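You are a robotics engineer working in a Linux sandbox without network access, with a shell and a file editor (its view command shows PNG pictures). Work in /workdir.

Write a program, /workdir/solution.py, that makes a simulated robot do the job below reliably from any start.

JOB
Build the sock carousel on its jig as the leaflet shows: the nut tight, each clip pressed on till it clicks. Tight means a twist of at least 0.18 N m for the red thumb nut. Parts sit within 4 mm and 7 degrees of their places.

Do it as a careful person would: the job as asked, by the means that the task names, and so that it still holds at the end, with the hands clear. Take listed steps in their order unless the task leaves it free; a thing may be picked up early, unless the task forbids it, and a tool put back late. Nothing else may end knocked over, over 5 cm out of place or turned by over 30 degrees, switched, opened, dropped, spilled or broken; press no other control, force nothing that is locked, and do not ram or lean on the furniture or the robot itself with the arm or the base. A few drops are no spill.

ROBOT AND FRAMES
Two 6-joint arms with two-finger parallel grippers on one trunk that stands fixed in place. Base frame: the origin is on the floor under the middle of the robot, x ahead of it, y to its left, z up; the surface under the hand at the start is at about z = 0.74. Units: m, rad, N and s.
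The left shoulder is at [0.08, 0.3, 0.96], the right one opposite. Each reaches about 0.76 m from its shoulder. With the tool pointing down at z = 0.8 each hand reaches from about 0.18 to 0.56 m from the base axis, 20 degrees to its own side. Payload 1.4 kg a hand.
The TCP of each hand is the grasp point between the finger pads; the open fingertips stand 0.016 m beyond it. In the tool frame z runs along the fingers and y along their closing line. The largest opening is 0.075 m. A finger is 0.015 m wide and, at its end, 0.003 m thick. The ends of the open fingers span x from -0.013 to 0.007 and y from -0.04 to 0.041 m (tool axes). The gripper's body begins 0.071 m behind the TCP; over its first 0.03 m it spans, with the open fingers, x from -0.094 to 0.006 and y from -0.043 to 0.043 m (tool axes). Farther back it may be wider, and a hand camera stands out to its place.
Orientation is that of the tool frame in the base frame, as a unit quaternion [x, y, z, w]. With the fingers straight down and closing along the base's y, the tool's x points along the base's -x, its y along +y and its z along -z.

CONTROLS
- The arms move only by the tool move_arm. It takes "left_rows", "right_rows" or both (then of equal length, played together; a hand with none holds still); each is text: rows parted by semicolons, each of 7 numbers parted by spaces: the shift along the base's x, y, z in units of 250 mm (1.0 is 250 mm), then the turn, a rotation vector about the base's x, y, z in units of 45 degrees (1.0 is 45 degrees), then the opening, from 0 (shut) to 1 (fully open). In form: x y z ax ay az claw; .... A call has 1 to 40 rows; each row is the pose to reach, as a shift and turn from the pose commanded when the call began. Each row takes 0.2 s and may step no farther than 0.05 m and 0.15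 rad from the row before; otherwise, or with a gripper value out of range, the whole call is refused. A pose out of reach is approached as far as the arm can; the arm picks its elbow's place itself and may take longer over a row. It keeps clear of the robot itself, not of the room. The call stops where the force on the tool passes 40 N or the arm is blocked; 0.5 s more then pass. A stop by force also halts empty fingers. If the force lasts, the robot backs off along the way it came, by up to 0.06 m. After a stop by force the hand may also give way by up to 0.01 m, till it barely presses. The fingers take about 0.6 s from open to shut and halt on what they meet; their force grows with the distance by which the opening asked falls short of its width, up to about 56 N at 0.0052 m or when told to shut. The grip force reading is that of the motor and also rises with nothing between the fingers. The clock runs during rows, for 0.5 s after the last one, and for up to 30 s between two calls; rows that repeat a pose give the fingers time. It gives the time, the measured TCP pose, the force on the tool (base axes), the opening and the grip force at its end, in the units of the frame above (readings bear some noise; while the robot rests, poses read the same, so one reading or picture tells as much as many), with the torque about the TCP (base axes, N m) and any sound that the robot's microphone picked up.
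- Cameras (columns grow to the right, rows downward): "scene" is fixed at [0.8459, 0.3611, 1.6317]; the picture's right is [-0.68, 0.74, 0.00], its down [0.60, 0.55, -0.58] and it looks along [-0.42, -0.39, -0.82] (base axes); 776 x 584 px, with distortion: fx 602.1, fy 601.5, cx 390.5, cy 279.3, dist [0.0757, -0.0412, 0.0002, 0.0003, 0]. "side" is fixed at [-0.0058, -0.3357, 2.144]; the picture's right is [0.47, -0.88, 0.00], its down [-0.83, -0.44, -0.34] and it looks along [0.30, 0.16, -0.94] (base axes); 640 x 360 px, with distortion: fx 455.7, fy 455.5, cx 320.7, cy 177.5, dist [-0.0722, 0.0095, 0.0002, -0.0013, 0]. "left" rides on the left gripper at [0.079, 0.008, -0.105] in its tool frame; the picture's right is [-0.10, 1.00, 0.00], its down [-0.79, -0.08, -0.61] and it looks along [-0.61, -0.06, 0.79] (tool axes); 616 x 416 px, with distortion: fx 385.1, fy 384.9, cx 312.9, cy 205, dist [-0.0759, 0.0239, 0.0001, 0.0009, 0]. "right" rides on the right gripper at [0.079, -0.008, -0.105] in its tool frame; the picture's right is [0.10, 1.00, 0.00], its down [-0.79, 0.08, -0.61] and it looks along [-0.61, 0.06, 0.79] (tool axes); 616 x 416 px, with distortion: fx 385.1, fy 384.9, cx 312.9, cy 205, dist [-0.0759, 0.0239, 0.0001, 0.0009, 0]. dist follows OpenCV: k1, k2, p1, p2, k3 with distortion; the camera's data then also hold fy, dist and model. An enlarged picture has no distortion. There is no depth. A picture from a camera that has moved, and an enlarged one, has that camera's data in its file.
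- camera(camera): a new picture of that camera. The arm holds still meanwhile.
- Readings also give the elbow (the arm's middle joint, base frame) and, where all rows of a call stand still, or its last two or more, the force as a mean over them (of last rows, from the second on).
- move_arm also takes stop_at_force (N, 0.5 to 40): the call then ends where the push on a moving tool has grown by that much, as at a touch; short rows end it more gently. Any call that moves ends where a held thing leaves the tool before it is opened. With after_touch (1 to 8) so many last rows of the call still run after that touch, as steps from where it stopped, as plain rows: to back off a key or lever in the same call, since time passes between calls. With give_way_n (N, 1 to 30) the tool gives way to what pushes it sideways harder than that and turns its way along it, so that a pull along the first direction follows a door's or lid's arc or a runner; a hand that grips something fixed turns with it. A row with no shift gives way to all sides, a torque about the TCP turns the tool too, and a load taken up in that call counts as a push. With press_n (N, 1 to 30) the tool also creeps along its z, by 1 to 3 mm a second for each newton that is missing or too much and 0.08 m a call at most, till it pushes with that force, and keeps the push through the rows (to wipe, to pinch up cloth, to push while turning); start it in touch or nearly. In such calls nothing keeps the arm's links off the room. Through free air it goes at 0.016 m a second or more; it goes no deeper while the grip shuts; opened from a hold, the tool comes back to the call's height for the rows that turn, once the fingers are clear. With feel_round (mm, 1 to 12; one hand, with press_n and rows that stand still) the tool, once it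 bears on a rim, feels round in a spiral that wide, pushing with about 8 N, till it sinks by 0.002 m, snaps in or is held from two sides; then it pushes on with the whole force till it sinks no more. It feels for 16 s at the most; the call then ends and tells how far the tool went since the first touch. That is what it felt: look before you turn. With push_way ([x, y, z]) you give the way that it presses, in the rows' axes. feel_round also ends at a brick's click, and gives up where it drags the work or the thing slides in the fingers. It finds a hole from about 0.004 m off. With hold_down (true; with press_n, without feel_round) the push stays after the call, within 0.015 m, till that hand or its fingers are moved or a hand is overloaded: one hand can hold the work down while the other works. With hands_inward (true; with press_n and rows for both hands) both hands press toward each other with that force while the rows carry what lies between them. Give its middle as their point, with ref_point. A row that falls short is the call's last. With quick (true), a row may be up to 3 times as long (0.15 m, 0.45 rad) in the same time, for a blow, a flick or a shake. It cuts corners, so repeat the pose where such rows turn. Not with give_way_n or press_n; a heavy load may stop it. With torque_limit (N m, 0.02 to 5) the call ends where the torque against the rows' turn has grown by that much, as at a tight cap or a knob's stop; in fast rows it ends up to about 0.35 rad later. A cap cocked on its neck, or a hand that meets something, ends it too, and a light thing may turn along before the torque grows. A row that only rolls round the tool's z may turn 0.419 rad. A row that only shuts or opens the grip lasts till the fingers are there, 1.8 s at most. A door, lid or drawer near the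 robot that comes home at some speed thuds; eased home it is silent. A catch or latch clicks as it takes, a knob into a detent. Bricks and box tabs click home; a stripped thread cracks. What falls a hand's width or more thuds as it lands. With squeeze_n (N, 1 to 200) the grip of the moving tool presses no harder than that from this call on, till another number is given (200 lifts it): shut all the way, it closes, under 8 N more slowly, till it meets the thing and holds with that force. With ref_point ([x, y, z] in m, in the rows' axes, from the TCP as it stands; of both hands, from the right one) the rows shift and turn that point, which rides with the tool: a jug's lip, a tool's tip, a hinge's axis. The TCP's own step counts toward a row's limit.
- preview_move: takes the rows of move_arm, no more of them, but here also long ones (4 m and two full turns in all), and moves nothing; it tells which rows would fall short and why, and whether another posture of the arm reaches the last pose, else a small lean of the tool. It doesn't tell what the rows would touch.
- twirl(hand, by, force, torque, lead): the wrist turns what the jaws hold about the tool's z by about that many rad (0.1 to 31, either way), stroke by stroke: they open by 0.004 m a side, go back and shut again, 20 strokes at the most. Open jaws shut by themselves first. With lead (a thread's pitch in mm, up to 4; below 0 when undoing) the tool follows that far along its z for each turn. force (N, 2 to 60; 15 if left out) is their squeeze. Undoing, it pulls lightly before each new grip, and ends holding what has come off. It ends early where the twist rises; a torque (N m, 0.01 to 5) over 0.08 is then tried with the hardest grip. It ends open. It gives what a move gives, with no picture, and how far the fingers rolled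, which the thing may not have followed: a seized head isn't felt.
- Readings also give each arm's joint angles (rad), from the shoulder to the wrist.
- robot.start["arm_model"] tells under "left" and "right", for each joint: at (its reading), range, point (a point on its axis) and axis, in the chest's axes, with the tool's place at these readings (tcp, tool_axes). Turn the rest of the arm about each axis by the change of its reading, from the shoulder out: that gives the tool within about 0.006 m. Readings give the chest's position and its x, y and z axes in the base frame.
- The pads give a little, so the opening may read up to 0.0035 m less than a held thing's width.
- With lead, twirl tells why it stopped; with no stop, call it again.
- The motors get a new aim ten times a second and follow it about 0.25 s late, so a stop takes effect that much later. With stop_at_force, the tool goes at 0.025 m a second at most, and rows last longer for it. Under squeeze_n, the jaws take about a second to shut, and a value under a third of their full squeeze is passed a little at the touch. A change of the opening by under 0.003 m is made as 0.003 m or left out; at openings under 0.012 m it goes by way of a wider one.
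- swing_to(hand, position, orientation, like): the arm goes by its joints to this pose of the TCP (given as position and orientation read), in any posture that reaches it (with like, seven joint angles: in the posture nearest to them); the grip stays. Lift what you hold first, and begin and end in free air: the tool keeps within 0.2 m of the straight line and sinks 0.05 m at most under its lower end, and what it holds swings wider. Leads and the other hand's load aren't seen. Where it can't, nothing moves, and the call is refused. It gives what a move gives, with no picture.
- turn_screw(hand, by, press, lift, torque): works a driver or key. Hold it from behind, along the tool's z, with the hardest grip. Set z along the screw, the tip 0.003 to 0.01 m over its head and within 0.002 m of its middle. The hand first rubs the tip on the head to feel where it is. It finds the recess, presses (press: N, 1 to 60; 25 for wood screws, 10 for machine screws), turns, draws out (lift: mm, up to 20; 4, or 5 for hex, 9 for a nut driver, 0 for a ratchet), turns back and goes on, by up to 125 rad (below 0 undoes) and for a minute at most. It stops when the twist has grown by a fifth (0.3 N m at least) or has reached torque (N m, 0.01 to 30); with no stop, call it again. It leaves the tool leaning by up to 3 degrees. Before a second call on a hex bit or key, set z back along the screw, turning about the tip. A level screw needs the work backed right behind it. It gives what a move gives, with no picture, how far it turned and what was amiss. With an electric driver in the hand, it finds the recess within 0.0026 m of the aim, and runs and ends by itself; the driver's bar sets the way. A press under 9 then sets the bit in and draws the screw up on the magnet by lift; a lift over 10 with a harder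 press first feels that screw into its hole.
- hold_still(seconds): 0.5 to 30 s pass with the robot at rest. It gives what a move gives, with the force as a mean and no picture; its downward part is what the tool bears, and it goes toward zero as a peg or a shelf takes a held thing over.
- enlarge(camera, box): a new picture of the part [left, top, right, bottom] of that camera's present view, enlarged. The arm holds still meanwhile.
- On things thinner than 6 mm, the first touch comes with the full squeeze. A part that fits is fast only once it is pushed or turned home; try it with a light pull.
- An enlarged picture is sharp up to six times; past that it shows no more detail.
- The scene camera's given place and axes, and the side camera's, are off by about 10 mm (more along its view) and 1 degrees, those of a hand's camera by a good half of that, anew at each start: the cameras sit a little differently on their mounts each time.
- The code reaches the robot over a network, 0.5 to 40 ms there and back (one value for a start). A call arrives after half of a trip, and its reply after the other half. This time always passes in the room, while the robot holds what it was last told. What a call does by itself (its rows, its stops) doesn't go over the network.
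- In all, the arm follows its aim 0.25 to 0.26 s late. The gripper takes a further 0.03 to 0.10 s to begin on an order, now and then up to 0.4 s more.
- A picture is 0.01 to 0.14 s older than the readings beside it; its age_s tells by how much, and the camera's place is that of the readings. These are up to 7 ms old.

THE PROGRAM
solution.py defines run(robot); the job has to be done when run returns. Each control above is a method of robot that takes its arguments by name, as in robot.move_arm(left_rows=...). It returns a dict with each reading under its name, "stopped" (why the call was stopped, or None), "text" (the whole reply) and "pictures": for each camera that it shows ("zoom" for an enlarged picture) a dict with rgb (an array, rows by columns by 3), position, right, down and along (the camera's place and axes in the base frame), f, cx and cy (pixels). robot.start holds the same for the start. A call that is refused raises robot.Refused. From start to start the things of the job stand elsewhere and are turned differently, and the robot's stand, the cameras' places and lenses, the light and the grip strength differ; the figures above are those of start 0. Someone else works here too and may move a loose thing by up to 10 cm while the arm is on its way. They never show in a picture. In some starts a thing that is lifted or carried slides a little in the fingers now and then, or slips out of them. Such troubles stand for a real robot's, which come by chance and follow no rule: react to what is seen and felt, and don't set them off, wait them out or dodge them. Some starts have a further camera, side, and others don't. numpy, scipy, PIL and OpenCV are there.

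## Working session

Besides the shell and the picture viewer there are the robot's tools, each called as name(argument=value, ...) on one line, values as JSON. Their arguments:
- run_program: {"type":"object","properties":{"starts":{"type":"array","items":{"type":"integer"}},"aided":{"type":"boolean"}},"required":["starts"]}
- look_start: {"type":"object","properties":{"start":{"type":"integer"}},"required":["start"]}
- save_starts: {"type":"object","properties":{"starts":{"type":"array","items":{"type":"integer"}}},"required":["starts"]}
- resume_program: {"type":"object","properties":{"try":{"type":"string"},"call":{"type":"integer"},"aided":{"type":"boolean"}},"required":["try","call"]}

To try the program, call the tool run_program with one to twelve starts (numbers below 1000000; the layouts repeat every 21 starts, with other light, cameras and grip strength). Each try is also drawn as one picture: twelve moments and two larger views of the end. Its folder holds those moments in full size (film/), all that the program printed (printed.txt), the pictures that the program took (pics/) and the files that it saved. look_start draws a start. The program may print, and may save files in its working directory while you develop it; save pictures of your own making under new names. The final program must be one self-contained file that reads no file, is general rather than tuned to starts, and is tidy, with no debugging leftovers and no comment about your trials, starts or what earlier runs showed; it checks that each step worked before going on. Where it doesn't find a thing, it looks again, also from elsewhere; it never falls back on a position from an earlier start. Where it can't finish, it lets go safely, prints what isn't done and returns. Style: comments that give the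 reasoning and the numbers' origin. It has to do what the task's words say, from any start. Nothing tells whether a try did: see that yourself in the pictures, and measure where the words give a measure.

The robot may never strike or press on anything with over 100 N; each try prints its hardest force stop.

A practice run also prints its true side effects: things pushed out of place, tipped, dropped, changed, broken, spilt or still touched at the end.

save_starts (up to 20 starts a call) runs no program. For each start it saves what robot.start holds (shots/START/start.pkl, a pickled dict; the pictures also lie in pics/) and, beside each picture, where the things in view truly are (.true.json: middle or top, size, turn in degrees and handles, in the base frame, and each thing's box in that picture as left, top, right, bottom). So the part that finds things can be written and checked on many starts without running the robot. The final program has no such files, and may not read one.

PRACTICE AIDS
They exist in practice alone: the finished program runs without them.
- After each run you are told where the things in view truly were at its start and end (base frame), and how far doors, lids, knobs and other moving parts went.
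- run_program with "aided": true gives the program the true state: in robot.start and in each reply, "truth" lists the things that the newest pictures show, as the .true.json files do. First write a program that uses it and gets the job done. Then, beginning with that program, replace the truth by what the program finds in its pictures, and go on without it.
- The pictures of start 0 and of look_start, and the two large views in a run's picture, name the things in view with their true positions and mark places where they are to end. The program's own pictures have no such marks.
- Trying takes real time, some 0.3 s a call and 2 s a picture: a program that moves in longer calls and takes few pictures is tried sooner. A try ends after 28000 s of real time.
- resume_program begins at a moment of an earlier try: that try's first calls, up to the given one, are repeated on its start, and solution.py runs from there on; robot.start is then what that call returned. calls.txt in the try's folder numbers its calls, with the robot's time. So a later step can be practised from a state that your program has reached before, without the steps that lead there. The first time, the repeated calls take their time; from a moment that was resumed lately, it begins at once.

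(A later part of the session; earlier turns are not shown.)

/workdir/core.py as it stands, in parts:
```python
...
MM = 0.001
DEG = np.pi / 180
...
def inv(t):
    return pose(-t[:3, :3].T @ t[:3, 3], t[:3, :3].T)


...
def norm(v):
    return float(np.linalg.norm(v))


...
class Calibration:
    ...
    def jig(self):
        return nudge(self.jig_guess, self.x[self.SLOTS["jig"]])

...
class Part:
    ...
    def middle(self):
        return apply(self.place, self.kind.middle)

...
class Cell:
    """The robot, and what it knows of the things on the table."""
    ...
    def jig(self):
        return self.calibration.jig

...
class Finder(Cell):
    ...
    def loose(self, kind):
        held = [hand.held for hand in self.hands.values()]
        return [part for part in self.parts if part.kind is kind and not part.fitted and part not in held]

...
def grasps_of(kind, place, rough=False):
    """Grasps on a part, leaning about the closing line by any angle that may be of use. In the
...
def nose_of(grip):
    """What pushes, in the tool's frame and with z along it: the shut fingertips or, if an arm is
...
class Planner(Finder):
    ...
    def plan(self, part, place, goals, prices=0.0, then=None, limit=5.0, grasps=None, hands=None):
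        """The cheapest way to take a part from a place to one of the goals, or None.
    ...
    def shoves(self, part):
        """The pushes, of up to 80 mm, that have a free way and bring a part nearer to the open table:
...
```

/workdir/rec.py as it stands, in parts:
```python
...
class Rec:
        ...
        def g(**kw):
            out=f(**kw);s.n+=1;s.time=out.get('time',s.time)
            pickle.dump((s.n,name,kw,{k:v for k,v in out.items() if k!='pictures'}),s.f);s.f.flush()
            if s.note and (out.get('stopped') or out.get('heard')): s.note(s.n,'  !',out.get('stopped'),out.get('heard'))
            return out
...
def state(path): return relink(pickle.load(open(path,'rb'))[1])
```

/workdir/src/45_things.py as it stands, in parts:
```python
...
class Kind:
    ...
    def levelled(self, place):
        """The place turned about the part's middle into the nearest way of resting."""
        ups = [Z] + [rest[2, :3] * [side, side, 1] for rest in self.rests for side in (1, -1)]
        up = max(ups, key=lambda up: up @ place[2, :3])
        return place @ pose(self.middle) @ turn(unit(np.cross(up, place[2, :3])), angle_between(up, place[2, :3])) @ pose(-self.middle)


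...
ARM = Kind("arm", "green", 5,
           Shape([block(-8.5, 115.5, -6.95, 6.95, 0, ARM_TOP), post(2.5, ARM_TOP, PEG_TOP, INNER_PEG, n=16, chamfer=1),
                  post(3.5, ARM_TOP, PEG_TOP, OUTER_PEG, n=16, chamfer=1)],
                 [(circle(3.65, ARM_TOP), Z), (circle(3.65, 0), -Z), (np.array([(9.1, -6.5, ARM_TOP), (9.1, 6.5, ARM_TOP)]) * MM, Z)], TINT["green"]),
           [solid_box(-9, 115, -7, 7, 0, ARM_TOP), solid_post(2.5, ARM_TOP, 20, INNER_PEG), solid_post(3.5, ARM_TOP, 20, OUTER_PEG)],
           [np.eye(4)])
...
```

```bash
cd /workdir && cat src/75_parts.py; cat rec.py
```

```text
# ---------------------------------------------------------------- finding the parts

def colour_map(view, colour):
    """How surely each pixel has a part's colour, from 0 to 1. The limits lie midway between the
    parts' tints and those of the table and the wood, in light and in shadow."""
    light, red, yellow = view.tones.transpose(2, 0, 1)
    if colour == "green":
        return ramp(-red, 0.12, 0.26) * ramp(yellow, -0.15, -0.03)
    if colour == "blue":
        return ramp(-yellow, 0.12, 0.26) * ramp(-red, 0.08, 0.2)
    if colour == "red":
        return ramp(red - 0.6 * yellow, 0.22, 0.4)
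    if colour == "yellow":
        return ramp(yellow - 1.25 * red, 0.25, 0.42) * ramp(red, -0.12, -0.02) * ramp(yellow, 0.3, 0.45)
    return ramp(-np.hypot(red, yellow), -0.3, -0.2) * ramp(light, 4.3, 4.7)


def silhouette(view, shape, place, grow=0):
    mask = np.zeros(view.rgb.shape[:2], np.uint8)
    for piece in shape.pieces:
        seen = apply(inv(view.pose) @ place, piece)
        if seen[:, 2].min() > 0.005:
            cv2.fillConvexPoly(mask, cv2.convexHull(np.clip(view.pixels(seen), -3e4, 3e4).round().astype(np.int32)), 1)
    return cv2.dilate(mask, np.ones((2 * grow + 1, 2 * grow + 1), np.uint8)) > 0


def level_moves(kind, place):
    """A lattice of small shifts and turns of a part on a level top, in the part's own axes."""
    steps = np.arange(-9, 9.1, 1.5) * MM
    if kind.round or kind.stands(place):
        return grid_of(steps, steps, *[[0]] * 4) @ both(place)
    yaws = np.arange(-4, 5) * 2 * MM / (kind.high - kind.middle).max()
    along = rot(Z * heading(place[:3, :3] @ kind.length))
    return grid_of(np.arange(-13.5, 14, 1.5) * MM, steps[1:-1], [0], [0], [0], yaws) @ both(along.T @ place[:3, :3])


class Finder(Cell):
    """Keeps the list of parts in step with what the pictures show."""

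    def on_jig(self, spots):
        return (spots[..., 2] > JIG_TOP - 20 * MM) & (np.linalg.norm((spots - self.jig[:3, 3])[..., :2], axis=-1) < 0.135)

    def support(self, spots, inset=0.0):
        """The height of what a thing lies on, at a spot or many."""
        on_board = np.all(np.abs(apply(inv(self.board), spots)[..., :2]) < BOARD.corners.max(axis=0)[:2] - inset, axis=-1)
        return np.where(self.on_jig(spots), JIG_TOP, TABLE + BOARD_TOP * MM * on_board)

    def uneven(self, spot):
        """Whether a part with its middle here could lean on the board's edge, on a peg or on an arm."""
        x, y, _ = apply(inv(self.board), spot)
        return abs(x) < 0.175 and abs(y) < 0.094 or self.on_jig(spot)

    def screens(self, view):
        """The big things that may hide a part from a camera, in the room's frame; the jig comes first."""
        things = [(RIM, self.jig), (STAND, self.jig), (LEAFLET, self.leaflet), (SHELF, np.eye(4))]
        if view.camera in SIDE:
            things.append((hand_shape(view.opening), view.pose @ inv(self.calibration.mount(view.camera))))
        return things

    def fit_part(self, view, kind, guess, spread, schedule, without=(), roam=False):
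        """Lays a part on the edges of a view. spread is given for a shift and a turn about its
        middle, in the guess's own axes. Returns its place and how well it fits, from 0 to 1."""
        centre, back, eye = guess @ pose(kind.middle), pose(-kind.middle), inv(view.pose)
        blockers = self.blockers(view, without) + [(RIM, eye @ self.jig, 1 * MM)] * int(centre[2, 3] < JIG_TOP - 20 * MM)
        target = (view, kind.shape, lambda x: eye @ centre @ twist(x) @ back, blockers)
        if roam:
            centre = centre @ twist(search_edges([target], level_moves(kind, guess), 1.5 * MM))
        if not kind.round and not kind.stands(guess):
            # The long edges tell nothing about the place along them: that is searched for.
            centre = centre @ twist(fit_edges([target], spread, schedule[:2], spacing=3.0)[0])
            centre = centre @ twist(search_edges([target], np.outer(np.arange(-14, 15) * MM, np.r_[kind.length, 0, 0, 0]), MM))
            schedule = schedule[1:]
        x, _, (score,) = fit_edges([target], spread, schedule, spacing=3.0)
        place = centre @ twist(x) @ back
        return place, score + self.evidence(view, kind, place)

    def evidence(self, view, kind, place):
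        """What the faces of a part add to the score of its edges."""
        if kind is ARM:
            # An arm's two ends differ in little else than the hole, which is darker than all round it by
            # 0.7 or more; a peg's shaded side is so by 0.55 at most.
            points = apply(place, np.array([(x, y, ARM_TOP) for x, y in ((0, 0), (6, 0), (-6, 0), (0, 5.3), (0, -5.3))]) * MM)
            if place[2, 2] < 0.8 or not self.in_sight(view, points, 2).all():
                return 0.0
            light = sample(view.tones, view.project(points)[:, None])[:, 0, 0]
            return 0.2 * float(ramp(light[1:].min() - light[0], 0.45, 0.75)) - 0.1
        total, eye = 0.0, unit(apply(inv(place), view.pose[:3, 3]) - kind.middle)
        for normal, across, sign in ((X, Y, -1), (Y, X, 1)) if kind in CLIPS else ():
            # A clip's flat faces are plain, while its sides show the gap between the jaws.
            grid = grid_of(np.linspace(0.33, 0.8, 12) * kind.high[2], np.linspace(-0.5, 0.5, 9) * kind.high[0])
            points = apply(place, grid[:, :1] * Z + grid[:, 1:] * across + np.sign(eye @ normal) * normal * 0.88 * kind.high[0])
            rows = self.in_sight(view, points, 2).reshape(12, 9).all(axis=1)
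            if rows.sum() > 3:
                tones = sample(view.tones, view.project(points).reshape(12, 9, 2)[rows])
                busy = ramp(np.median(np.linalg.norm(np.ptp(tones, axis=1), axis=1)), 0.12, 0.4)
                total += 0.08 * sign * (2 * busy - 1) * ramp(abs(eye @ normal), 0.25, 0.5)
        return float(total)

    def propped(self, view, kind, place):
        """The ways in which a part that looks like this may lie on or against something 12 mm high,
        as the board and the arms are: level or pitched, and nearer or farther along the line of sight."""
        middle = apply(place, kind.middle)
        ray, length = unit(middle - view.pose[:3, 3]), place[:3, :3] @ kind.length
        ground = (JIG_TOP if self.on_jig(middle) else TABLE) + apply(kind.rests[0], kind.middle)[2]
        poses = [(0, 0), (6, 0), (12, 0)] + [(rise, way * pitch) for rise, pitch in ((6, 12), (9, 24), (16, 12)) for way in (1, -1) if kind in CLIPS]
        for rise, pitch in poses:
            # Turned about this axis, its length keeps its direction in the picture.
            axis = unit(np.cross(ray, length))
            axes = min((rot(axis * a) @ place[:3, :3] for a in np.arange(-45, 46) * DEG),
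                       key=lambda axes: abs((axes @ kind.length)[2] - np.sin(pitch * DEG)))
            level = kind.levelled(pose(rotation=axes))[:3, :3]
            axes = level if kind.round else rot(np.cross(level @ kind.length, axes @ kind.length)) @ level
            yield pose(middle + ray * (ground + rise * MM - middle[2]) / min(ray[2], -0.3), axes) @ pose(-kind.middle)

    def grounded(self, view, kind, place):
        """A part's size in a picture tells its distance only to some 5 mm. This slides it along the
        line of sight to the nearest place where it touches what is under it."""
        ray, slides = unit(apply(place, kind.middle) - view.pose[:3, 3]), np.arange(-8, 14, 0.5) * MM
        points = apply(place, kind.balls[:, :3]) + slides[:, None, None] * ray
        above = (points[..., 2] - self.support(points, 2.5 * MM)).min(axis=1)
        return pose(ray * slides[np.argmin((above / (1.5 * MM)) ** 2 + (slides / (5 * MM)) ** 2)]) @ place

    def resting_spread(self, kind, place, height=1.2):
        """How far a fit may take a part from a resting place, in the part's axes."""
        leaning = not kind.stands(place) and self.uneven(apply(place, kind.middle))
        room = np.diag([4 * MM, 4 * MM, (5 if leaning else height) * MM] + [(8 if leaning else 0.7) * DEG] * 2 + [(0.01 if kind.round else 10) * DEG]) ** 2
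        return both(place.T) @ room @ both(place)

    def colour_share(self, view, kind, place, colours=None):
        """The share of a part's body that is in sight, and how much of that has its colour."""
        points = apply(place, kind.body)
        shown = self.in_sight(view, points, 3)
        colours = colour_map(view, kind.colour).astype(np.float32) if colours is None else colours
        return shown.mean(), sample(colours, view.project(points[shown])[:, None]).mean() if shown.any() else 0.0

    def settle_on(self, view, kind, spot, yaw):
        """The resting place near a spot and heading, either way round, that fits a view best."""
        fits = []
        for rest in kind.rests:
            for flip in (0,) if kind.round else (0, np.pi):
                guess = pose((*spot[:2], self.support(spot)), rot(Z * (yaw + flip))) @ rest
                fits.append(self.fit_part(view, kind, guess, self.resting_spread(kind, guess), view.reaches(spot, (4, 2.5, 1.2, 0))))
        if kind in CLIPS and self.tight:
            # Clips stand only where they have been stood up, so that takes a clearly better fit.
            middle = view.on_level(view.project(spot + apply(kind.rests[0], kind.middle)[2] * Z), self.support(spot) + kind.middle[2])
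            for angle in np.arange(0, 180, 45) * DEG:
                guess = pose(middle, rot(Z * angle)) @ pose(-kind.middle)
                place, score = self.fit_part(view, kind, guess, self.resting_spread(kind, guess), view.reaches(spot, (4, 2.5, 1.2, 0)), roam=True)
                fits.append((place, score - 0.1))
        place, score = max(fits, key=lambda fit: fit[1])
        return self.grounded(view, kind, place) if self.uneven(spot) else place, score

    def blob_guesses(self, view, kind, colours, unknown):
        """Spots and headings at which a part's body would cover its colour best, blob by blob."""
        count, labels, stats, centres = cv2.connectedComponentsWithStats((colours > 0.5).astype(np.uint8))
        height = apply(kind.rests[0], kind.middle)[2]
        flat = apply(kind.rests[0], kind.body)
        length, width = np.ptp(apply(kind.rests[0], kind.shape.corners), axis=0)[:2] / 2
        around = np.array([(x, y * (width + 5 * MM), height) for x in np.linspace(-length, length, 8) for y in (1, -1)]
                          + [(x * (length + 4 * MM), y * width / 2, height) for x in (1, -1) for y in (-1, -0.3, 0.3, 1)])
        for k in 1 + np.argsort(-stats[1:, 4]):
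            spot = view.on_level(centres[k], JIG_TOP + height)
            high = norm((spot - self.jig[:3, 3])[:2]) < 0.126
            spot = spot if high else view.on_level(centres[k], TABLE + height)
            scale = view.f / norm(spot - view.pose[:3, 3])
            if view.rays(centres[k])[2] > -0.4 or not self.on_table(spot) or stats[k, 4] < 1.1 * length * width * scale ** 2:
                continue
            pixels = np.argwhere(labels == k)[:, ::-1]
            spots = view.on_level(pixels[self.random.integers(len(pixels), size=250)], self.support(spot) + height) - height * Z
            best, maybe = None, colours + 0.5 * unknown[int(high)]
            for yaw in [0] if kind.round else np.arange(0, 180, 5) * DEG:
                inner, outer = (view.project(spots[:, None] + p @ rot(Z * yaw).T) for p in (flat, around))
                score = sample(maybe, inner).mean(axis=1) - 0.6 * sample(colours, outer).mean(axis=1)
                if best is None or score.max() > best[0]:
                    best = score.max(), spots[score.argmax()], yaw
            if best[0] > 0.4:
                yield best[1:]

    def disc_guesses(self, view, colours):
        """The white disc hardly stands out from the table; its dark hole does."""
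        cell = 1.5 * MM
        xs, ys = np.arange(-0.26, 0.4, cell), np.arange(-0.65, 0.7, cell)
        spots = apply(self.table, grid_of(xs, ys, [12 * MM])).reshape(len(xs), len(ys), 3)
        uv = np.clip(view.project(spots), -9, 9999)
        light, plain = sample(view.tones, uv)[..., 0], (sample(colours, uv) * view.inside(uv)).astype(np.float32)
        radius = np.hypot(*np.mgrid[-16:17, -16:17]) * cell / MM

        def mean(image, inner, outer):
            ring = ((radius >= inner) & (radius < outer)).astype(np.float32)
            return cv2.filter2D(image, -1, ring / ring.sum())

        score = (mean(light, 6.5, 10.5) - mean(light, 0, 3.5)) * (mean(plain, 7, 22) > 0.85)
        for _ in range(3):
            i, j = np.unravel_index(score.argmax(), score.shape)
            if score[i, j] > 0.12 and self.in_sight(view, spots[i, j][None])[0]:
                yield spots[i, j] - 12 * MM * Z, 0.0
            score[max(i - 12, 0):i + 13, max(j - 12, 0):j + 13] = 0

    def observe(self, view):
        """Drops the loose parts that a view shows to be gone, finds anew those that it shows
        better than any view before, and adds those that are new."""
        masks = [silhouette(view, shape, place, 2) for shape, place in self.screens(view)]
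        hidden = np.any(masks[2:], axis=0)
        for kind in KINDS:
            if len(self.fitted(kind)) == kind.count:
                continue
            colours = (colour_map(view, kind.colour) * ~hidden).astype(np.float32)
            # An arm's flat top mirrors the lamps, and from a brightness of about 180 on it shows no colour.
            glare = (ramp(view.tones[..., 0], np.log(170), np.log(200)) * (1 - colours) * (kind is ARM)).astype(np.float32)
            # What can't be seen of a part on the table, and of one on the jig.
            unknown = [np.maximum(mask * (1 - colours), glare).astype(np.float32) for mask in (np.any(masks, axis=0), hidden)]
            doubted = []
            for part in self.loose(kind):
                distance = norm(part.middle - view.pose[:3, 3])
                shown, colour = self.colour_share(view, kind, part.place, colours)
                if shown > 0.5 and distance < 0.6 and (colour < 0.3 or shown ** 2 * view.f / distance > 1.1 * part.sharp):
                    self.parts.remove(part)
                    doubted.append((part, colour))
            for part in self.parts:
                if part.kind is kind:
                    colours[silhouette(view, kind.shape, part.place, 3)] = 0
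            found = []
            for _ in range(3):
                guesses = self.disc_guesses(view, colours) if kind is DISC else self.blob_guesses(view, kind, colours, unknown)
                added = [part for part in (self.add_part(view, kind, colours + 0.5 * glare, *guess) for guess in guesses) if part]
                for part in added:
                    colours[silhouette(view, kind.shape, part.place, 3)] = 0
                found += added
                if not added or kind.count == 1:
                    break
            for part, colour in doubted:
                self.reconsider(view, part, colour, found)
        self.trace("seen", view, [(p.kind.shape, p.place) for p in self.parts], [len(self.loose(k)) for k in KINDS])

    def reconsider(self, view, part, colour, found):
        """Puts a doubted part back on the list if the view bears it out. Glare and deep shadow spoil its
        colour but not its edges; so those decide between its old place and that of a part just found there."""
        kind = part.kind
        place, score = self.fit_part(view, kind, part.place, self.resting_spread(kind, part.place), view.reaches(part.middle, (4, 2.5, 1.2, 0)))
        rivals = [other for other in found if norm(other.middle - part.middle) < 25 * MM or self.overlaps(part, [other])]
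        if rival := min(rivals, key=lambda other: norm(other.middle - part.middle), default=None):
            found.remove(rival)
            self.parts[self.parts.index(rival)] = part
            part.place, part.sharp = (place, part.sharp) if score > rival.score + 0.04 else (rival.place, rival.sharp)
        elif (score > 0.35 or colour > 0.3 and kind is not DISC) and not self.overlaps(part, self.parts):
            self.parts.append(part)

    @staticmethod
    def overlaps(part, others):
        """Whether a part would fill the same room as another of its kind."""
        body = apply(part.place, part.kind.body)
        return any((solid.distance(body) < 1 * MM).mean() > 0.2 for other in others if other.kind is part.kind for solid in other.solids())

    def add_part(self, view, kind, colours, spot, yaw):
        distance = norm(spot - view.pose[:3, 3])
        if distance > 0.62:
            return None
        place, score = self.settle_on(view, kind, spot, yaw)
        part = Part(kind, place)
        shown, colour = self.colour_share(view, kind, place, colours)
        if self.overlaps(part, self.parts) or shown < (0.3 if kind is ARM else 0.55) or colour < 0.55 or score < 0.25:
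            return None
        part.sharp, part.score = shown ** 2 * view.f / distance, score
        self.parts.append(part)
        return part

    def loose(self, kind):
        held = [hand.held for hand in self.hands.values()]
        return [part for part in self.parts if part.kind is kind and not part.fitted and part not in held]

    def fitted(self, kind):
        return [part for part in self.parts if part.kind is kind and part.fitted]

    def on_table(self, spot, margin=-0.02):
        x, y, _ = apply(inv(self.table), spot)
        return -0.235 + margin < x < 0.43 - margin and abs(y) < 0.7 - margin

    def in_sight(self, view, spots, border=12):
        """Which spots a view shows, with no finger, jig, leaflet or shelf before them."""
        shown = view.inside(view.project(spots), border) & (apply(inv(view.pose), spots)[:, 2] > 0.05)
        for shape, place in self.screens(view):
            shown[shown] = ~shape.hides(apply(inv(place), view.pose[:3, 3]), apply(inv(place), spots[shown]), 1 * MM)
        return shown

    # ------------------------------------------------------------ looking about

    def outlook(self, hand, q, opening=0.0):
        """The view, without a picture, that a hand's camera would have in a posture."""
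        view = copy.copy(hand.any_view)
        view.q, view.opening, view.pose = q, opening, self.calibration.tool(hand.name, q) @ self.calibration.mount(hand.name)
        return view

    def outlooks(self, hand, aims, distances, each):
        """Views to be had from free postures in which a hand's camera looks at one of the aims."""
        postures = np.vstack([self.viewpoints(hand, aim, distances, 12 * each)[:each] for aim in aims])
        if len(postures):
            postures = postures[self.room_at(hand, postures, hand_balls(hand.name, 0), self.obstacles()) > 0.035]
        return [self.outlook(hand, q) for q in postures]

    def look_from(self, view):
        hand = self.hands[view.camera]
        self.reopen(hand, 0.0)
        self.travel(hand, view.q, 30 * MM)
        return hand.look()

    def spots(self, xs, ys):
        """Spots 2 cm apart, in a part of the table's frame, where something could lie in view."""
        spots = apply(self.table, grid_of(np.arange(*xs, 0.02), np.arange(*ys, 0.02), [6 * MM]))
        spots[np.linalg.norm((spots - self.jig[:3, 3])[:, :2], axis=1) < 0.12, 2] = JIG_TOP + 6 * MM
        ahead, aside, _ = apply(inv(self.leaflet), spots).T
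        return spots[((ahead < 0) | (np.abs(aside) > 0.22)) & ((spots[:, 0] > 0.15) | (np.abs(spots[:, 1]) > 0.44))]

    def tour(self, spots, weights=1.0):
        """Yields pictures that look down on the spots from about 0.35 m, till all are seen."""
        views = [view for hand in self.hands.values()
                 for view in self.outlooks(hand, spots[self.random.integers(len(spots), size=50)], (0.3, 0.45), 3)]
        for view in views:
            rays = spots - view.pose[:3, 3]
            distance = np.linalg.norm(rays, axis=1)
            view.shown = self.in_sight(view, spots, 25) & (distance < 0.56) & (-rays[:, 2] > 0.62 * distance)
        todo = np.ones(len(spots), bool)
        while views := [view for view in views if (view.shown & todo).sum() >= 5]:
            view = max(views, key=lambda v: ((v.shown & todo) * weights).sum() / (2 + np.abs(v.q - self.hands[v.camera].q).max()))
            yield self.look_from(view)
            todo &= ~view.shown

    def close_up(self, points, landmarks=None):
        """A picture from above, and from near by, that shows as many of the points as can be."""
        middle = points.mean(axis=0)
        views = [view for hand in self.hands.values() for view in self.outlooks(hand, [middle], (0.2, 0.42), 60)]
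        if not views:
            raise Trouble("a place can't be looked at")

        def worth(view):
            ray = middle - view.pose[:3, 3]
            return (8 * self.in_sight(view, points).mean() + (landmarks is not None and self.in_sight(view, landmarks).mean())
                    - 3 * unit(ray)[2] - 2 * norm(ray) - 0.2 * np.abs(view.q - self.hands[view.camera].q).max())

        return self.look_from(max(views, key=worth))

    def survey(self):
        """Calibrates both arms on the jig, and finds all that lies round it."""
        self.locate_jig()
        views = []
        for hand in sorted(self.hands.values(), key=lambda hand: norm(arm_base(hand.name) - self.jig[:3, 3])):
            views += self.calibrate(hand)
            self.travel(hand, self.PARKED)
        fixed = self.fixed_views()
        for view in fixed:
            self.sight_jig(view)
        for view in fixed + views:
            view.pose = self.calibration.camera(view)
        self.leaflet, a = find_leaflet(fixed, self.jig[:3, 3])
        self.place_board(fixed + views[::2])
        views = list(self.tour(self.spots((-0.23, 0.32), (-0.48, 0.57))))
        self.place_board(fixed + [view for view in views if self.in_sight(view, apply(self.board, BOARD.corners)).mean() > 0.4])
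        self.trace("fixed", fixed[0], [(LEAFLET, self.leaflet), (BOARD, self.board), (RIM, self.jig)], a, self.jig[:3, 3] / MM, (inv(self.table) @ self.board)[:2, 3] / MM)
        while views:
            self.observe(views.pop(0))
        self.hub = self.jig

    def place_board(self, views):
        """The board lies square to the table, and so tells how that is turned."""
        self.board, _ = find_board(views, self.jig[:3, 3])
        self.table = pose((*self.jig[:2, 3], TABLE), self.board[:3, :3])

    def search(self, kind, radius, wanted):
        """Looks about, first round the place where a part was last seen, till that many of its kind are known."""
        spots = self.spots((-0.23, 0.43), (-0.68, 0.69))
        distances = np.linalg.norm((spots - self.last_seen)[:, :2], axis=1)
        near = distances < max(radius, np.sort(distances)[50])
        views = self.tour(spots[near], 0.02 + np.exp(-(distances[near] / 0.15) ** 2))
        while sum(part.kind is kind for part in self.parts) < wanted and (view := next(views, None)):
            self.observe(view)

    def find(self, kind):
        for _ in range(3):
            if not self.loose(kind):
                self.search(kind, np.inf, len(self.fitted(kind)) + 1)
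        if not self.loose(kind):
            raise Lacking(f"no further {kind.name} is to be found")
# dev only: records calls, lets a state be saved and resumed
import pickle,time,numpy as np,copy,cv2
class Rec:
    def __init__(s,robot,n=0): s.r=robot;s.n=n;s.start=robot.start;s.Refused=robot.Refused;s.t0=time.time();s.f=open('log.pkl','wb');s.note=None;s.time=0
    def __getattr__(s,name):
        if name.startswith('__') or name in('r','n','log'): raise AttributeError(name)
        f=getattr(s.r,name)
        def g(**kw):
            out=f(**kw);s.n+=1;s.time=out.get('time',s.time)
            pickle.dump((s.n,name,kw,{k:v for k,v in out.items() if k!='pictures'}),s.f);s.f.flush()
            if s.note and (out.get('stopped') or out.get('heard')): s.note(s.n,'  !',out.get('stopped'),out.get('heard'))
            return out
        return g
def stream(path):
    with open(path,'rb') as f:
        while True:
            try: yield pickle.load(f)
            except (EOFError,pickle.UnpicklingError): return
def slim(v):
    v=copy.copy(v);v.tones=None;v.known_slopes={};return v
def save(cell,path):
    r=cell.robot;cell.robot=None
    for h in cell.hands.values(): h.robot=None;h.reply={k:v for k,v in h.reply.items() if k!='pictures'}
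    pickle.dump((r.n,cell),open(path,'wb'));cell.robot=r
    for h in cell.hands.values(): h.robot=r
def relink(cell):
    import core
    for p in cell.parts: p.__dict__.setdefault("score",0.);p.kind=next(k for k in core.KINDS if k.name==p.kind.name)
    for k,v in dict(last_laid=None,shunned=[],attempt=None,prepared=True,hub=cell.jig,tight=False,fumbles=0,checked=False,turned=0.0).items(): cell.__dict__.setdefault(k,v)
    return cell
def load(path,robot):
    n,cell=pickle.load(open(path,'rb'));r=Rec(robot,n);cell.robot=r
    for h in cell.hands.values(): h.robot=r;h.note(robot.start)
    return relink(cell)
def state(path): return relink(pickle.load(open(path,'rb'))[1])
```

```bash
cd /workdir && cat > a16.py <<'EOF'
from dev import *
import rec,sys,time
Cell.trace=lambda *a:None
f,spot={'0':('runs/033_start63/state111.pkl',(.605,-.125)),'3':('runs/036_start42/end.pkl',(.586,-.135))}[sys.argv[1]]
c=rec.state(f)
p=min([q for q in c.parts if not q.fitted],key=lambda q:norm(q.middle[:2]-spot))
print('jig',c.jig[:3,3],'leaflet',c.leaflet[:3,3],c.leaflet[:3,0],'part',p.middle,p.place[:3,2])
for q in c.parts: print(q.kind.name,q.fitted,q.middle.round(3))
sh=np.array(list(c.shoves(p)));print(sh.round(3))
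for h in c.hands.values():
  for arm in c.loose(ARM):
    gs=[g for g in grasps_of(ARM, arm.place, True) if not g.swivel and not g.tilt and nose_of(inv(g.tool))[2, 3] > 65 * MM]
    for sign in (1,-1):
        g2=[g for g in gs if np.sign(g.lean)==sign]
        pl=c.plan(arm, arm.place, [ARM.levelled(arm.place)], grasps=g2, hands=[h]) if g2 else None
        print(h.name,arm.middle.round(2),sign,len(g2),pl and (round(pl.cost,2),round(pl.grasp.lean/DEG),(nose_of(inv(pl.grasp.tool))[:3,3]/MM).round()),flush=True)
EOF
OMP_NUM_THREADS=1 python a16.py 0; cat src/45_things.py
```

```text
jig [ 0.466 -0.099  0.82 ] leaflet [ 0.674 -0.035  0.74 ] [ 1.    -0.003  0.   ] part [ 0.604 -0.122  0.747] [-0.105 -0.993 -0.052]
arm False [0.382 0.096 0.749]
yellow clip False [ 0.363 -0.329  0.76 ]
yellow clip False [ 0.408 -0.43   0.758]
blue clip False [ 0.357 -0.278  0.747]
yellow clip False [ 0.527 -0.334  0.758]
blue clip False [ 0.614 -0.251  0.747]
arm False [0.539 0.335 0.748]
yellow clip False [ 0.275 -0.455  0.747]
yellow clip False [ 0.319 -0.515  0.747]
blue clip False [ 0.457 -0.487  0.748]
blue clip False [ 0.482 -0.512  0.747]
clamp disc False [0.619 0.264 0.746]
blue clip False [ 0.604 -0.122  0.747]
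arm False [0.388 0.27  0.751]
arm False [0.611 0.036 0.749]
arm True [ 0.539 -0.101  0.83 ]
thumb nut False [0.518 0.122 0.748]
[[-0.174 -0.985  0.     0.07   0.063]
 [ 0.174 -0.985  0.     0.06   0.039]]
left [0.38 0.1  0.75] 1 21 None
left [0.38 0.1  0.75] -1 20 (np.float64(0.72), -36, array([-73.,   0.,  68.]))
left [0.54 0.33 0.75] 1 21 None
left [0.54 0.33 0.75] -1 20 (np.float64(1.41), -48, array([-30.,  17.,  66.]))
left [0.39 0.27 0.75] 1 21 None
left [0.39 0.27 0.75] -1 20 (np.float64(0.79), -30, array([-98.,   0.,  71.]))
left [0.61 0.04 0.75] 1 21 None
left [0.61 0.04 0.75] -1 20 (np.float64(2.26), -48, array([-30., -17.,  66.]))
right [0.38 0.1  0.75] 1 21 None
right [0.38 0.1  0.75] -1 20 None
right [0.54 0.33 0.75] 1 21 None
right [0.54 0.33 0.75] -1 20 None
right [0.39 0.27 0.75] 1 21 None
right [0.39 0.27 0.75] -1 20 None
right [0.61 0.04 0.75] 1 21 None
right [0.61 0.04 0.75] -1 20 None


# ---------------------------------------------------------------- the things, measured from pictures (mm)

TABLE = 0.74
JIG_TOP = TABLE + 80 * MM
SLOT_TURN = 72 * DEG
PIN_RADIUS, PIN_TOP, STUD_TOP = 21.0, 9.0, 33.0
# How far the hub can turn clockwise in the jig's key.
HUB_STOP = -3.5 * DEG

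# The jig's frame: the origin in the middle of the hub's plate, x along one of its five slots.
HUB = Shape([post(30, -7.5, 0, n=40), post(3.9, 0, STUD_TOP, chamfer=1)]
            + [apply(turn(Z, k * SLOT_TURN), post(3, 0, PIN_TOP, PIN_RADIUS, n=16)) for k in range(5)]
            + [apply(turn(Z, (k + 0.5) * SLOT_TURN), prism([(14, 0), (29.8, 10.4), (29.8, -10.4)], 0, 5.6))
               for k in range(5)])
# The rim's edges are chamfered, and show 2 mm below its top.
RIM = Shape([post(128.2, -10.4, -2, n=96)], [(circle(65.9, -2, n=64), Z)])
STAND = Shape([post(100, -80, -10)])
SHELF = Shape([block(-90, 165, -437, 437, 817, 880)])

# The leaflet's frame: the origin under the middle of its lower edge, x away from the reader.
LEAFLET_LEAN = turn(Y, 30 * DEG)
LEAFLET = Shape([apply(shift(z=8 * MM) @ LEAFLET_LEAN, block(0, 3, -210, 210, 0, 305))])
BOARD_TOP = 12.0
BOARD = Shape([block(-145, 145, -64, 64, 0, BOARD_TOP)])


def fingers(opening, top=5):
    """Both fingers in the tool's frame, down to their top-th section. A section gives its z, the
    x of the back edge, and the y of the inner face and of the outer face in front and behind."""
    sections = [(15, -4.5, 0.1, 2.8, 2.8), (2.4, -17.9, 0.4, 5, 4.5), (-12, -26.7, 0.7, 7.6, 7.7),
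                (-27.2, -37.4, 1, 13.9, 14.6), (-46, -70, 1.3, 21.8, 18.4), (-56, -94, 1.5, 25.5, 22)][:top + 1]
    rings = [[(6.2, inner, z), (6.2, front, z), (back, inner, z), (back, behind, z)]
             for z, back, inner, front, behind in sections]
    return [(np.array(a + b) * MM + Y * opening / 2) * [1, side, 1] for side in (1, -1) for a, b in zip(rings, rings[1:])]


@functools.lru_cache(maxsize=None)
def hand_shape_mm(opening):
    return Shape(fingers(opening * MM) + [block(-94, 10, -65, 65, -100, -54)])


def hand_shape(opening):
    """The fingers and the gripper's front, as they stand in the way of their own camera."""
    return hand_shape_mm(round(opening / MM))


class Solid:
    """A box, or a cylinder along its z, that the robot keeps clear of. Sizes are in mm."""

    def __init__(self, place, low, high, cylinder=False):
        low, high = np.array(low) * MM, np.array(high) * MM
        self.place, self.half, self.cylinder = place @ pose((low + high) / 2), (high - low) / 2, cylinder

    def at(self, place):
        return Solid(place @ self.place, -self.half / MM, self.half / MM, self.cylinder)

    def distance(self, points):
        p = np.abs((points - self.place[:3, 3]) @ self.place[:3, :3])
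        if self.cylinder:
            a, b = np.hypot(p[..., 0], p[..., 1]) - self.half[0], p[..., 2] - self.half[2]
            return np.hypot(np.maximum(a, 0), np.maximum(b, 0)) + np.minimum(np.maximum(a, b), 0)
        a, b, c = np.moveaxis(p - self.half, -1, 0)
        outside = np.sqrt(np.maximum(a, 0) ** 2 + np.maximum(b, 0) ** 2 + np.maximum(c, 0) ** 2)
        return outside + np.minimum(np.maximum(np.maximum(a, b), c), 0)


def solid_box(x0, x1, y0, y1, z0, z1):
    return Solid(np.eye(4), (x0, y0, z0), (x1, y1, z1))


def solid_post(radius, z0, z1, x=0.0, y=0.0):
    return Solid(np.eye(4), (x - radius, y - radius, z0), (x + radius, y + radius, z1), True)


TINT = {"green": np.array([0, -1, 0]), "red": np.array([0, 1, -0.4]), "yellow": np.array([0, -0.6, 0.8]), "blue": np.array([0, -0.4, -0.9])}


class Kind:
    """A kind of part. Its origin is the lower mouth of its hole, with z up as it is fitted."""

    def __init__(self, name, colour, count, shape, solids, rests):
        self.name, self.colour, self.count, self.shape, self.solids = name, colour, count, shape, solids
        self.low, self.high = shape.corners.min(axis=0), shape.corners.max(axis=0)
        self.middle = (self.low + self.high) / 2
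        # Balls that stand for the part when it is carried: its corners, and points along its edges.
        ends = shape.corners[shape.edges]
        points = (ends[:, :1] + np.linspace(0, 1, 16)[:, None] * (ends[:, 1:] - ends[:, :1])).reshape(-1, 3)
        points = points[np.unique((points / (6 * MM)).round(), axis=0, return_index=True)[1]]
        self.balls = np.c_[points, np.zeros(len(points))]
        # Points spread through its body, where a picture has to show its colour.
        cloud = grid_of(*(np.linspace(a, b, max(5, int((b - a) / (3 * MM))) + 2)[1:-1] for a, b in zip(self.low, self.high)))
        inside = np.any([(cloud @ p[:, :3].T + p[:, 3]).max(axis=1) < -1 * MM for p in shape.planes], axis=0)
        self.body = cloud[inside][np.random.default_rng(0).permutation(inside.sum())[:60]]
        # The ways it can rest on a level top: its middle over the origin, its length along x.
        self.rests = []
        for rest in rests:
            rest = rest @ pose(-self.middle)
            self.rests.append(shift(z=-apply(rest, shape.corners)[:, 2].min()) @ rest)
        self.length = np.eye(3)[np.argmax(self.high - self.low)]
        self.round = self.high[0] - self.low[0] == self.high[1] - self.low[1] > self.high[2]

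    def stands(self, place):
        return abs(place[2, :3] @ self.length) > 0.85

    def nearest_rest(self, place):
        return min(self.rests, key=lambda rest: norm(np.abs(rest[2, :3]) - np.abs(place[2, :3])))

    def levelled(self, place):
        """The place turned about the part's middle into the nearest way of resting."""
        ups = [Z] + [rest[2, :3] * [side, side, 1] for rest in self.rests for side in (1, -1)]
        up = max(ups, key=lambda up: up @ place[2, :3])
        return place @ pose(self.middle) @ turn(unit(np.cross(up, place[2, :3])), angle_between(up, place[2, :3])) @ pose(-self.middle)


def clip_kind(colour, length, socket, hole, half_width, sections):
    body = np.array([(a * half, b * half_width, z) for a in (1, -1) for b in (1, -1) for z, half in sections]) * MM
    shape = Shape([post(socket, 0, 9.9, n=24), body], [(circle(hole, 0), -Z)], TINT[colour])
    # Lying, it rests on its socket and near the tip of its jaws.
    return Kind(colour + " clip", colour, 5, shape,
                [solid_post(socket, 0, 10), solid_box(-sections[0][1], sections[0][1], -half_width, half_width, 10, length)],
                [turn(Y, 93 * DEG), turn(Y, 91 * DEG) @ turn(Z, 90 * DEG)])


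# An arm's head, round its hole, is a little higher than its bar.
ARM_TOP, HEAD_TOP = 11.2, 12.0
INNER_PEG, OUTER_PEG, PEG_TOP = 51.4, 102.6, 20.0
ARM = Kind("arm", "green", 5,
           Shape([block(-8.5, 115.5, -6.95, 6.95, 0, ARM_TOP), post(2.5, ARM_TOP, PEG_TOP, INNER_PEG, n=16, chamfer=1),
                  post(3.5, ARM_TOP, PEG_TOP, OUTER_PEG, n=16, chamfer=1)],
                 [(circle(3.65, ARM_TOP), Z), (circle(3.65, 0), -Z), (np.array([(9.1, -6.5, ARM_TOP), (9.1, 6.5, ARM_TOP)]) * MM, Z)], TINT["green"]),
           [solid_box(-9, 115, -7, 7, 0, ARM_TOP), solid_post(2.5, ARM_TOP, 20, INNER_PEG), solid_post(3.5, ARM_TOP, 20, OUTER_PEG)],
           [np.eye(4)])
DISC = Kind("clamp disc", "white", 1, Shape([post(27.7, 0, 4, n=40), post(12.8, 4, 12, n=32)], [(circle(4.6, 12), Z), (circle(4.6, 0), -Z)]),
            [solid_post(28, 0, 4), solid_post(13, 4, 12)], [np.eye(4)])
NUT = Kind("thumb nut", "red", 1, Shape([post(7.6, 0, 6, n=24), post(14, 6, 16, n=32)], [(circle(4.2, 16), Z), (circle(4.2, 0), -Z)], TINT["red"]),
           [solid_post(7.6, 0, 6), solid_post(14, 6, 16)], [np.eye(4)])
# A clip's x stands on its two flat faces; the sections give its z and half its thickness there.
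YELLOW = clip_kind("yellow", 47, 6.5, 2.65, 5.85, [(12.9, 6.05), (39.6, 5.0), (47, 2.35)])
BLUE = clip_kind("blue", 56, 8.3, 3.7, 7.5, [(12.8, 7.7), (46.3, 6.4), (56, 3.1)])
CLIPS = [YELLOW, BLUE]
KINDS = [ARM, DISC, NUT] + CLIPS

JIG_SOLIDS = [solid_post(130, -12, 0), solid_post(117, -80, -12), solid_post(31.5, 0, 6), solid_post(24, 0, 9), solid_post(4, 0, 35)]
LEAFLET_SOLIDS = [solid_box(0, 6, -215, 215, -10, 310).at(shift(z=8 * MM) @ LEAFLET_LEAN), solid_box(0, 190, -215, 215, 0, 10),
                  solid_box(90, 190, -150, 150, 0, 160)]
BOARD_SOLIDS = [solid_box(-145, 145, -64, 64, 0, BOARD_TOP)] + [solid_post(3.5, BOARD_TOP, 21, x, y)
                                                               for x in range(-116, 117, 58) for y in (-36, 36)]
# The walls behind the table and to its right, from the jig's middle.
WALL_SOLIDS = [solid_box(570, 900, -900, 900, 0, 1500), solid_box(-300, 900, -1100, -760, 0, 1500)]
# The robot's own shelf, with 5 mm to spare since the arm refuses to come near it, and the mast on it.
TRUNK_SOLIDS = [solid_box(-90, 170, -442, 442, 812, 885), solid_post(45, 880, 1800, -20)]
```

```bash
cd /workdir; ls runs | tail -40; for s in 21 63 42 84 105; do echo == $s; grep -v seen runs/036_start$s/trace.txt | tail -12; done
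```

```text
027_start31
027_start32
028_start27
029_start33
029_start34
029_start35
029_start36
029_start37
029_start38
029_start39
029_start40
029_start42
029_start44
029_start45
029_start52
030_start38
031_start38
032_start38
033_start43
033_start46
033_start47
033_start48
033_start49
033_start50
033_start51
033_start58
033_start59
033_start60
033_start63
033_start66
034_start60
035_start60
036_start105
036_start21
036_start39
036_start42
036_start60
036_start63
036_start81
036_start84
== 21
94 fixed 0.511 [465.  -99.2 820. ] [ -21.5 -290.4]
94 step bring out sim 142 wall 204 cpu 19
97 pin [64. 15. 27.  8.] 1.0 0.996 [ 604.7 -123.1  743.5] -2.979
== 63
98 fixed 0.757 [466.4 -99.3 820. ] [ -21.1 -290.5]
98 step bring out sim 155 wall 217 cpu 18
== 42
88 fixed 0.697 [ 465.4 -100.   820. ] [ -21.6 -290.9]
88 step bring out sim 141 wall 206 cpu 19
92 pin [71. 16. 33. 10.] 1.0 0.962 [ 604.7 -124.7  746.1] -2.36
92 shove right 2.291 0.04 2.859 [635.4 -95.3 769.4] [-5.1 -8.9  0. ] [ 0.3  0.7 -0.7]
100 shoved [ 1.5  7.5 -0.7] [ 2.6  0.2 -2.2]
107 pin [59. 71. 47. 34.] 0.45 0.993 [ 585.9 -135.2  748.1] -3.11
110 pin [79. 26. 35. 12.] 1.0 0.969 [ 586.4 -134.8  747.5] -1.7
== 84
94 fixed 0.648 [466.7 -99.2 820. ] [ -20.8 -290.3]
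94 step bring out sim 158 wall 227 cpu 19
== 105
94 fixed 0.767 [467.1 -97.9 820. ] [ -21.2 -290.3]
94 step bring out sim 164 wall 225 cpu 18
99 pin [65. 14. 35.  8.] 1.0 0.986 [ 606.9 -119.9  744.9] -3.099
99 shove right 0.857 0.04 4.115 [635.6 -94.3 768.1] [ -7.4 -12.7   0. ] [ 0.4  0.7 -0.6]
107 shoved [2.1 9.6 1.1] [4.2 0.9 1.1]
```

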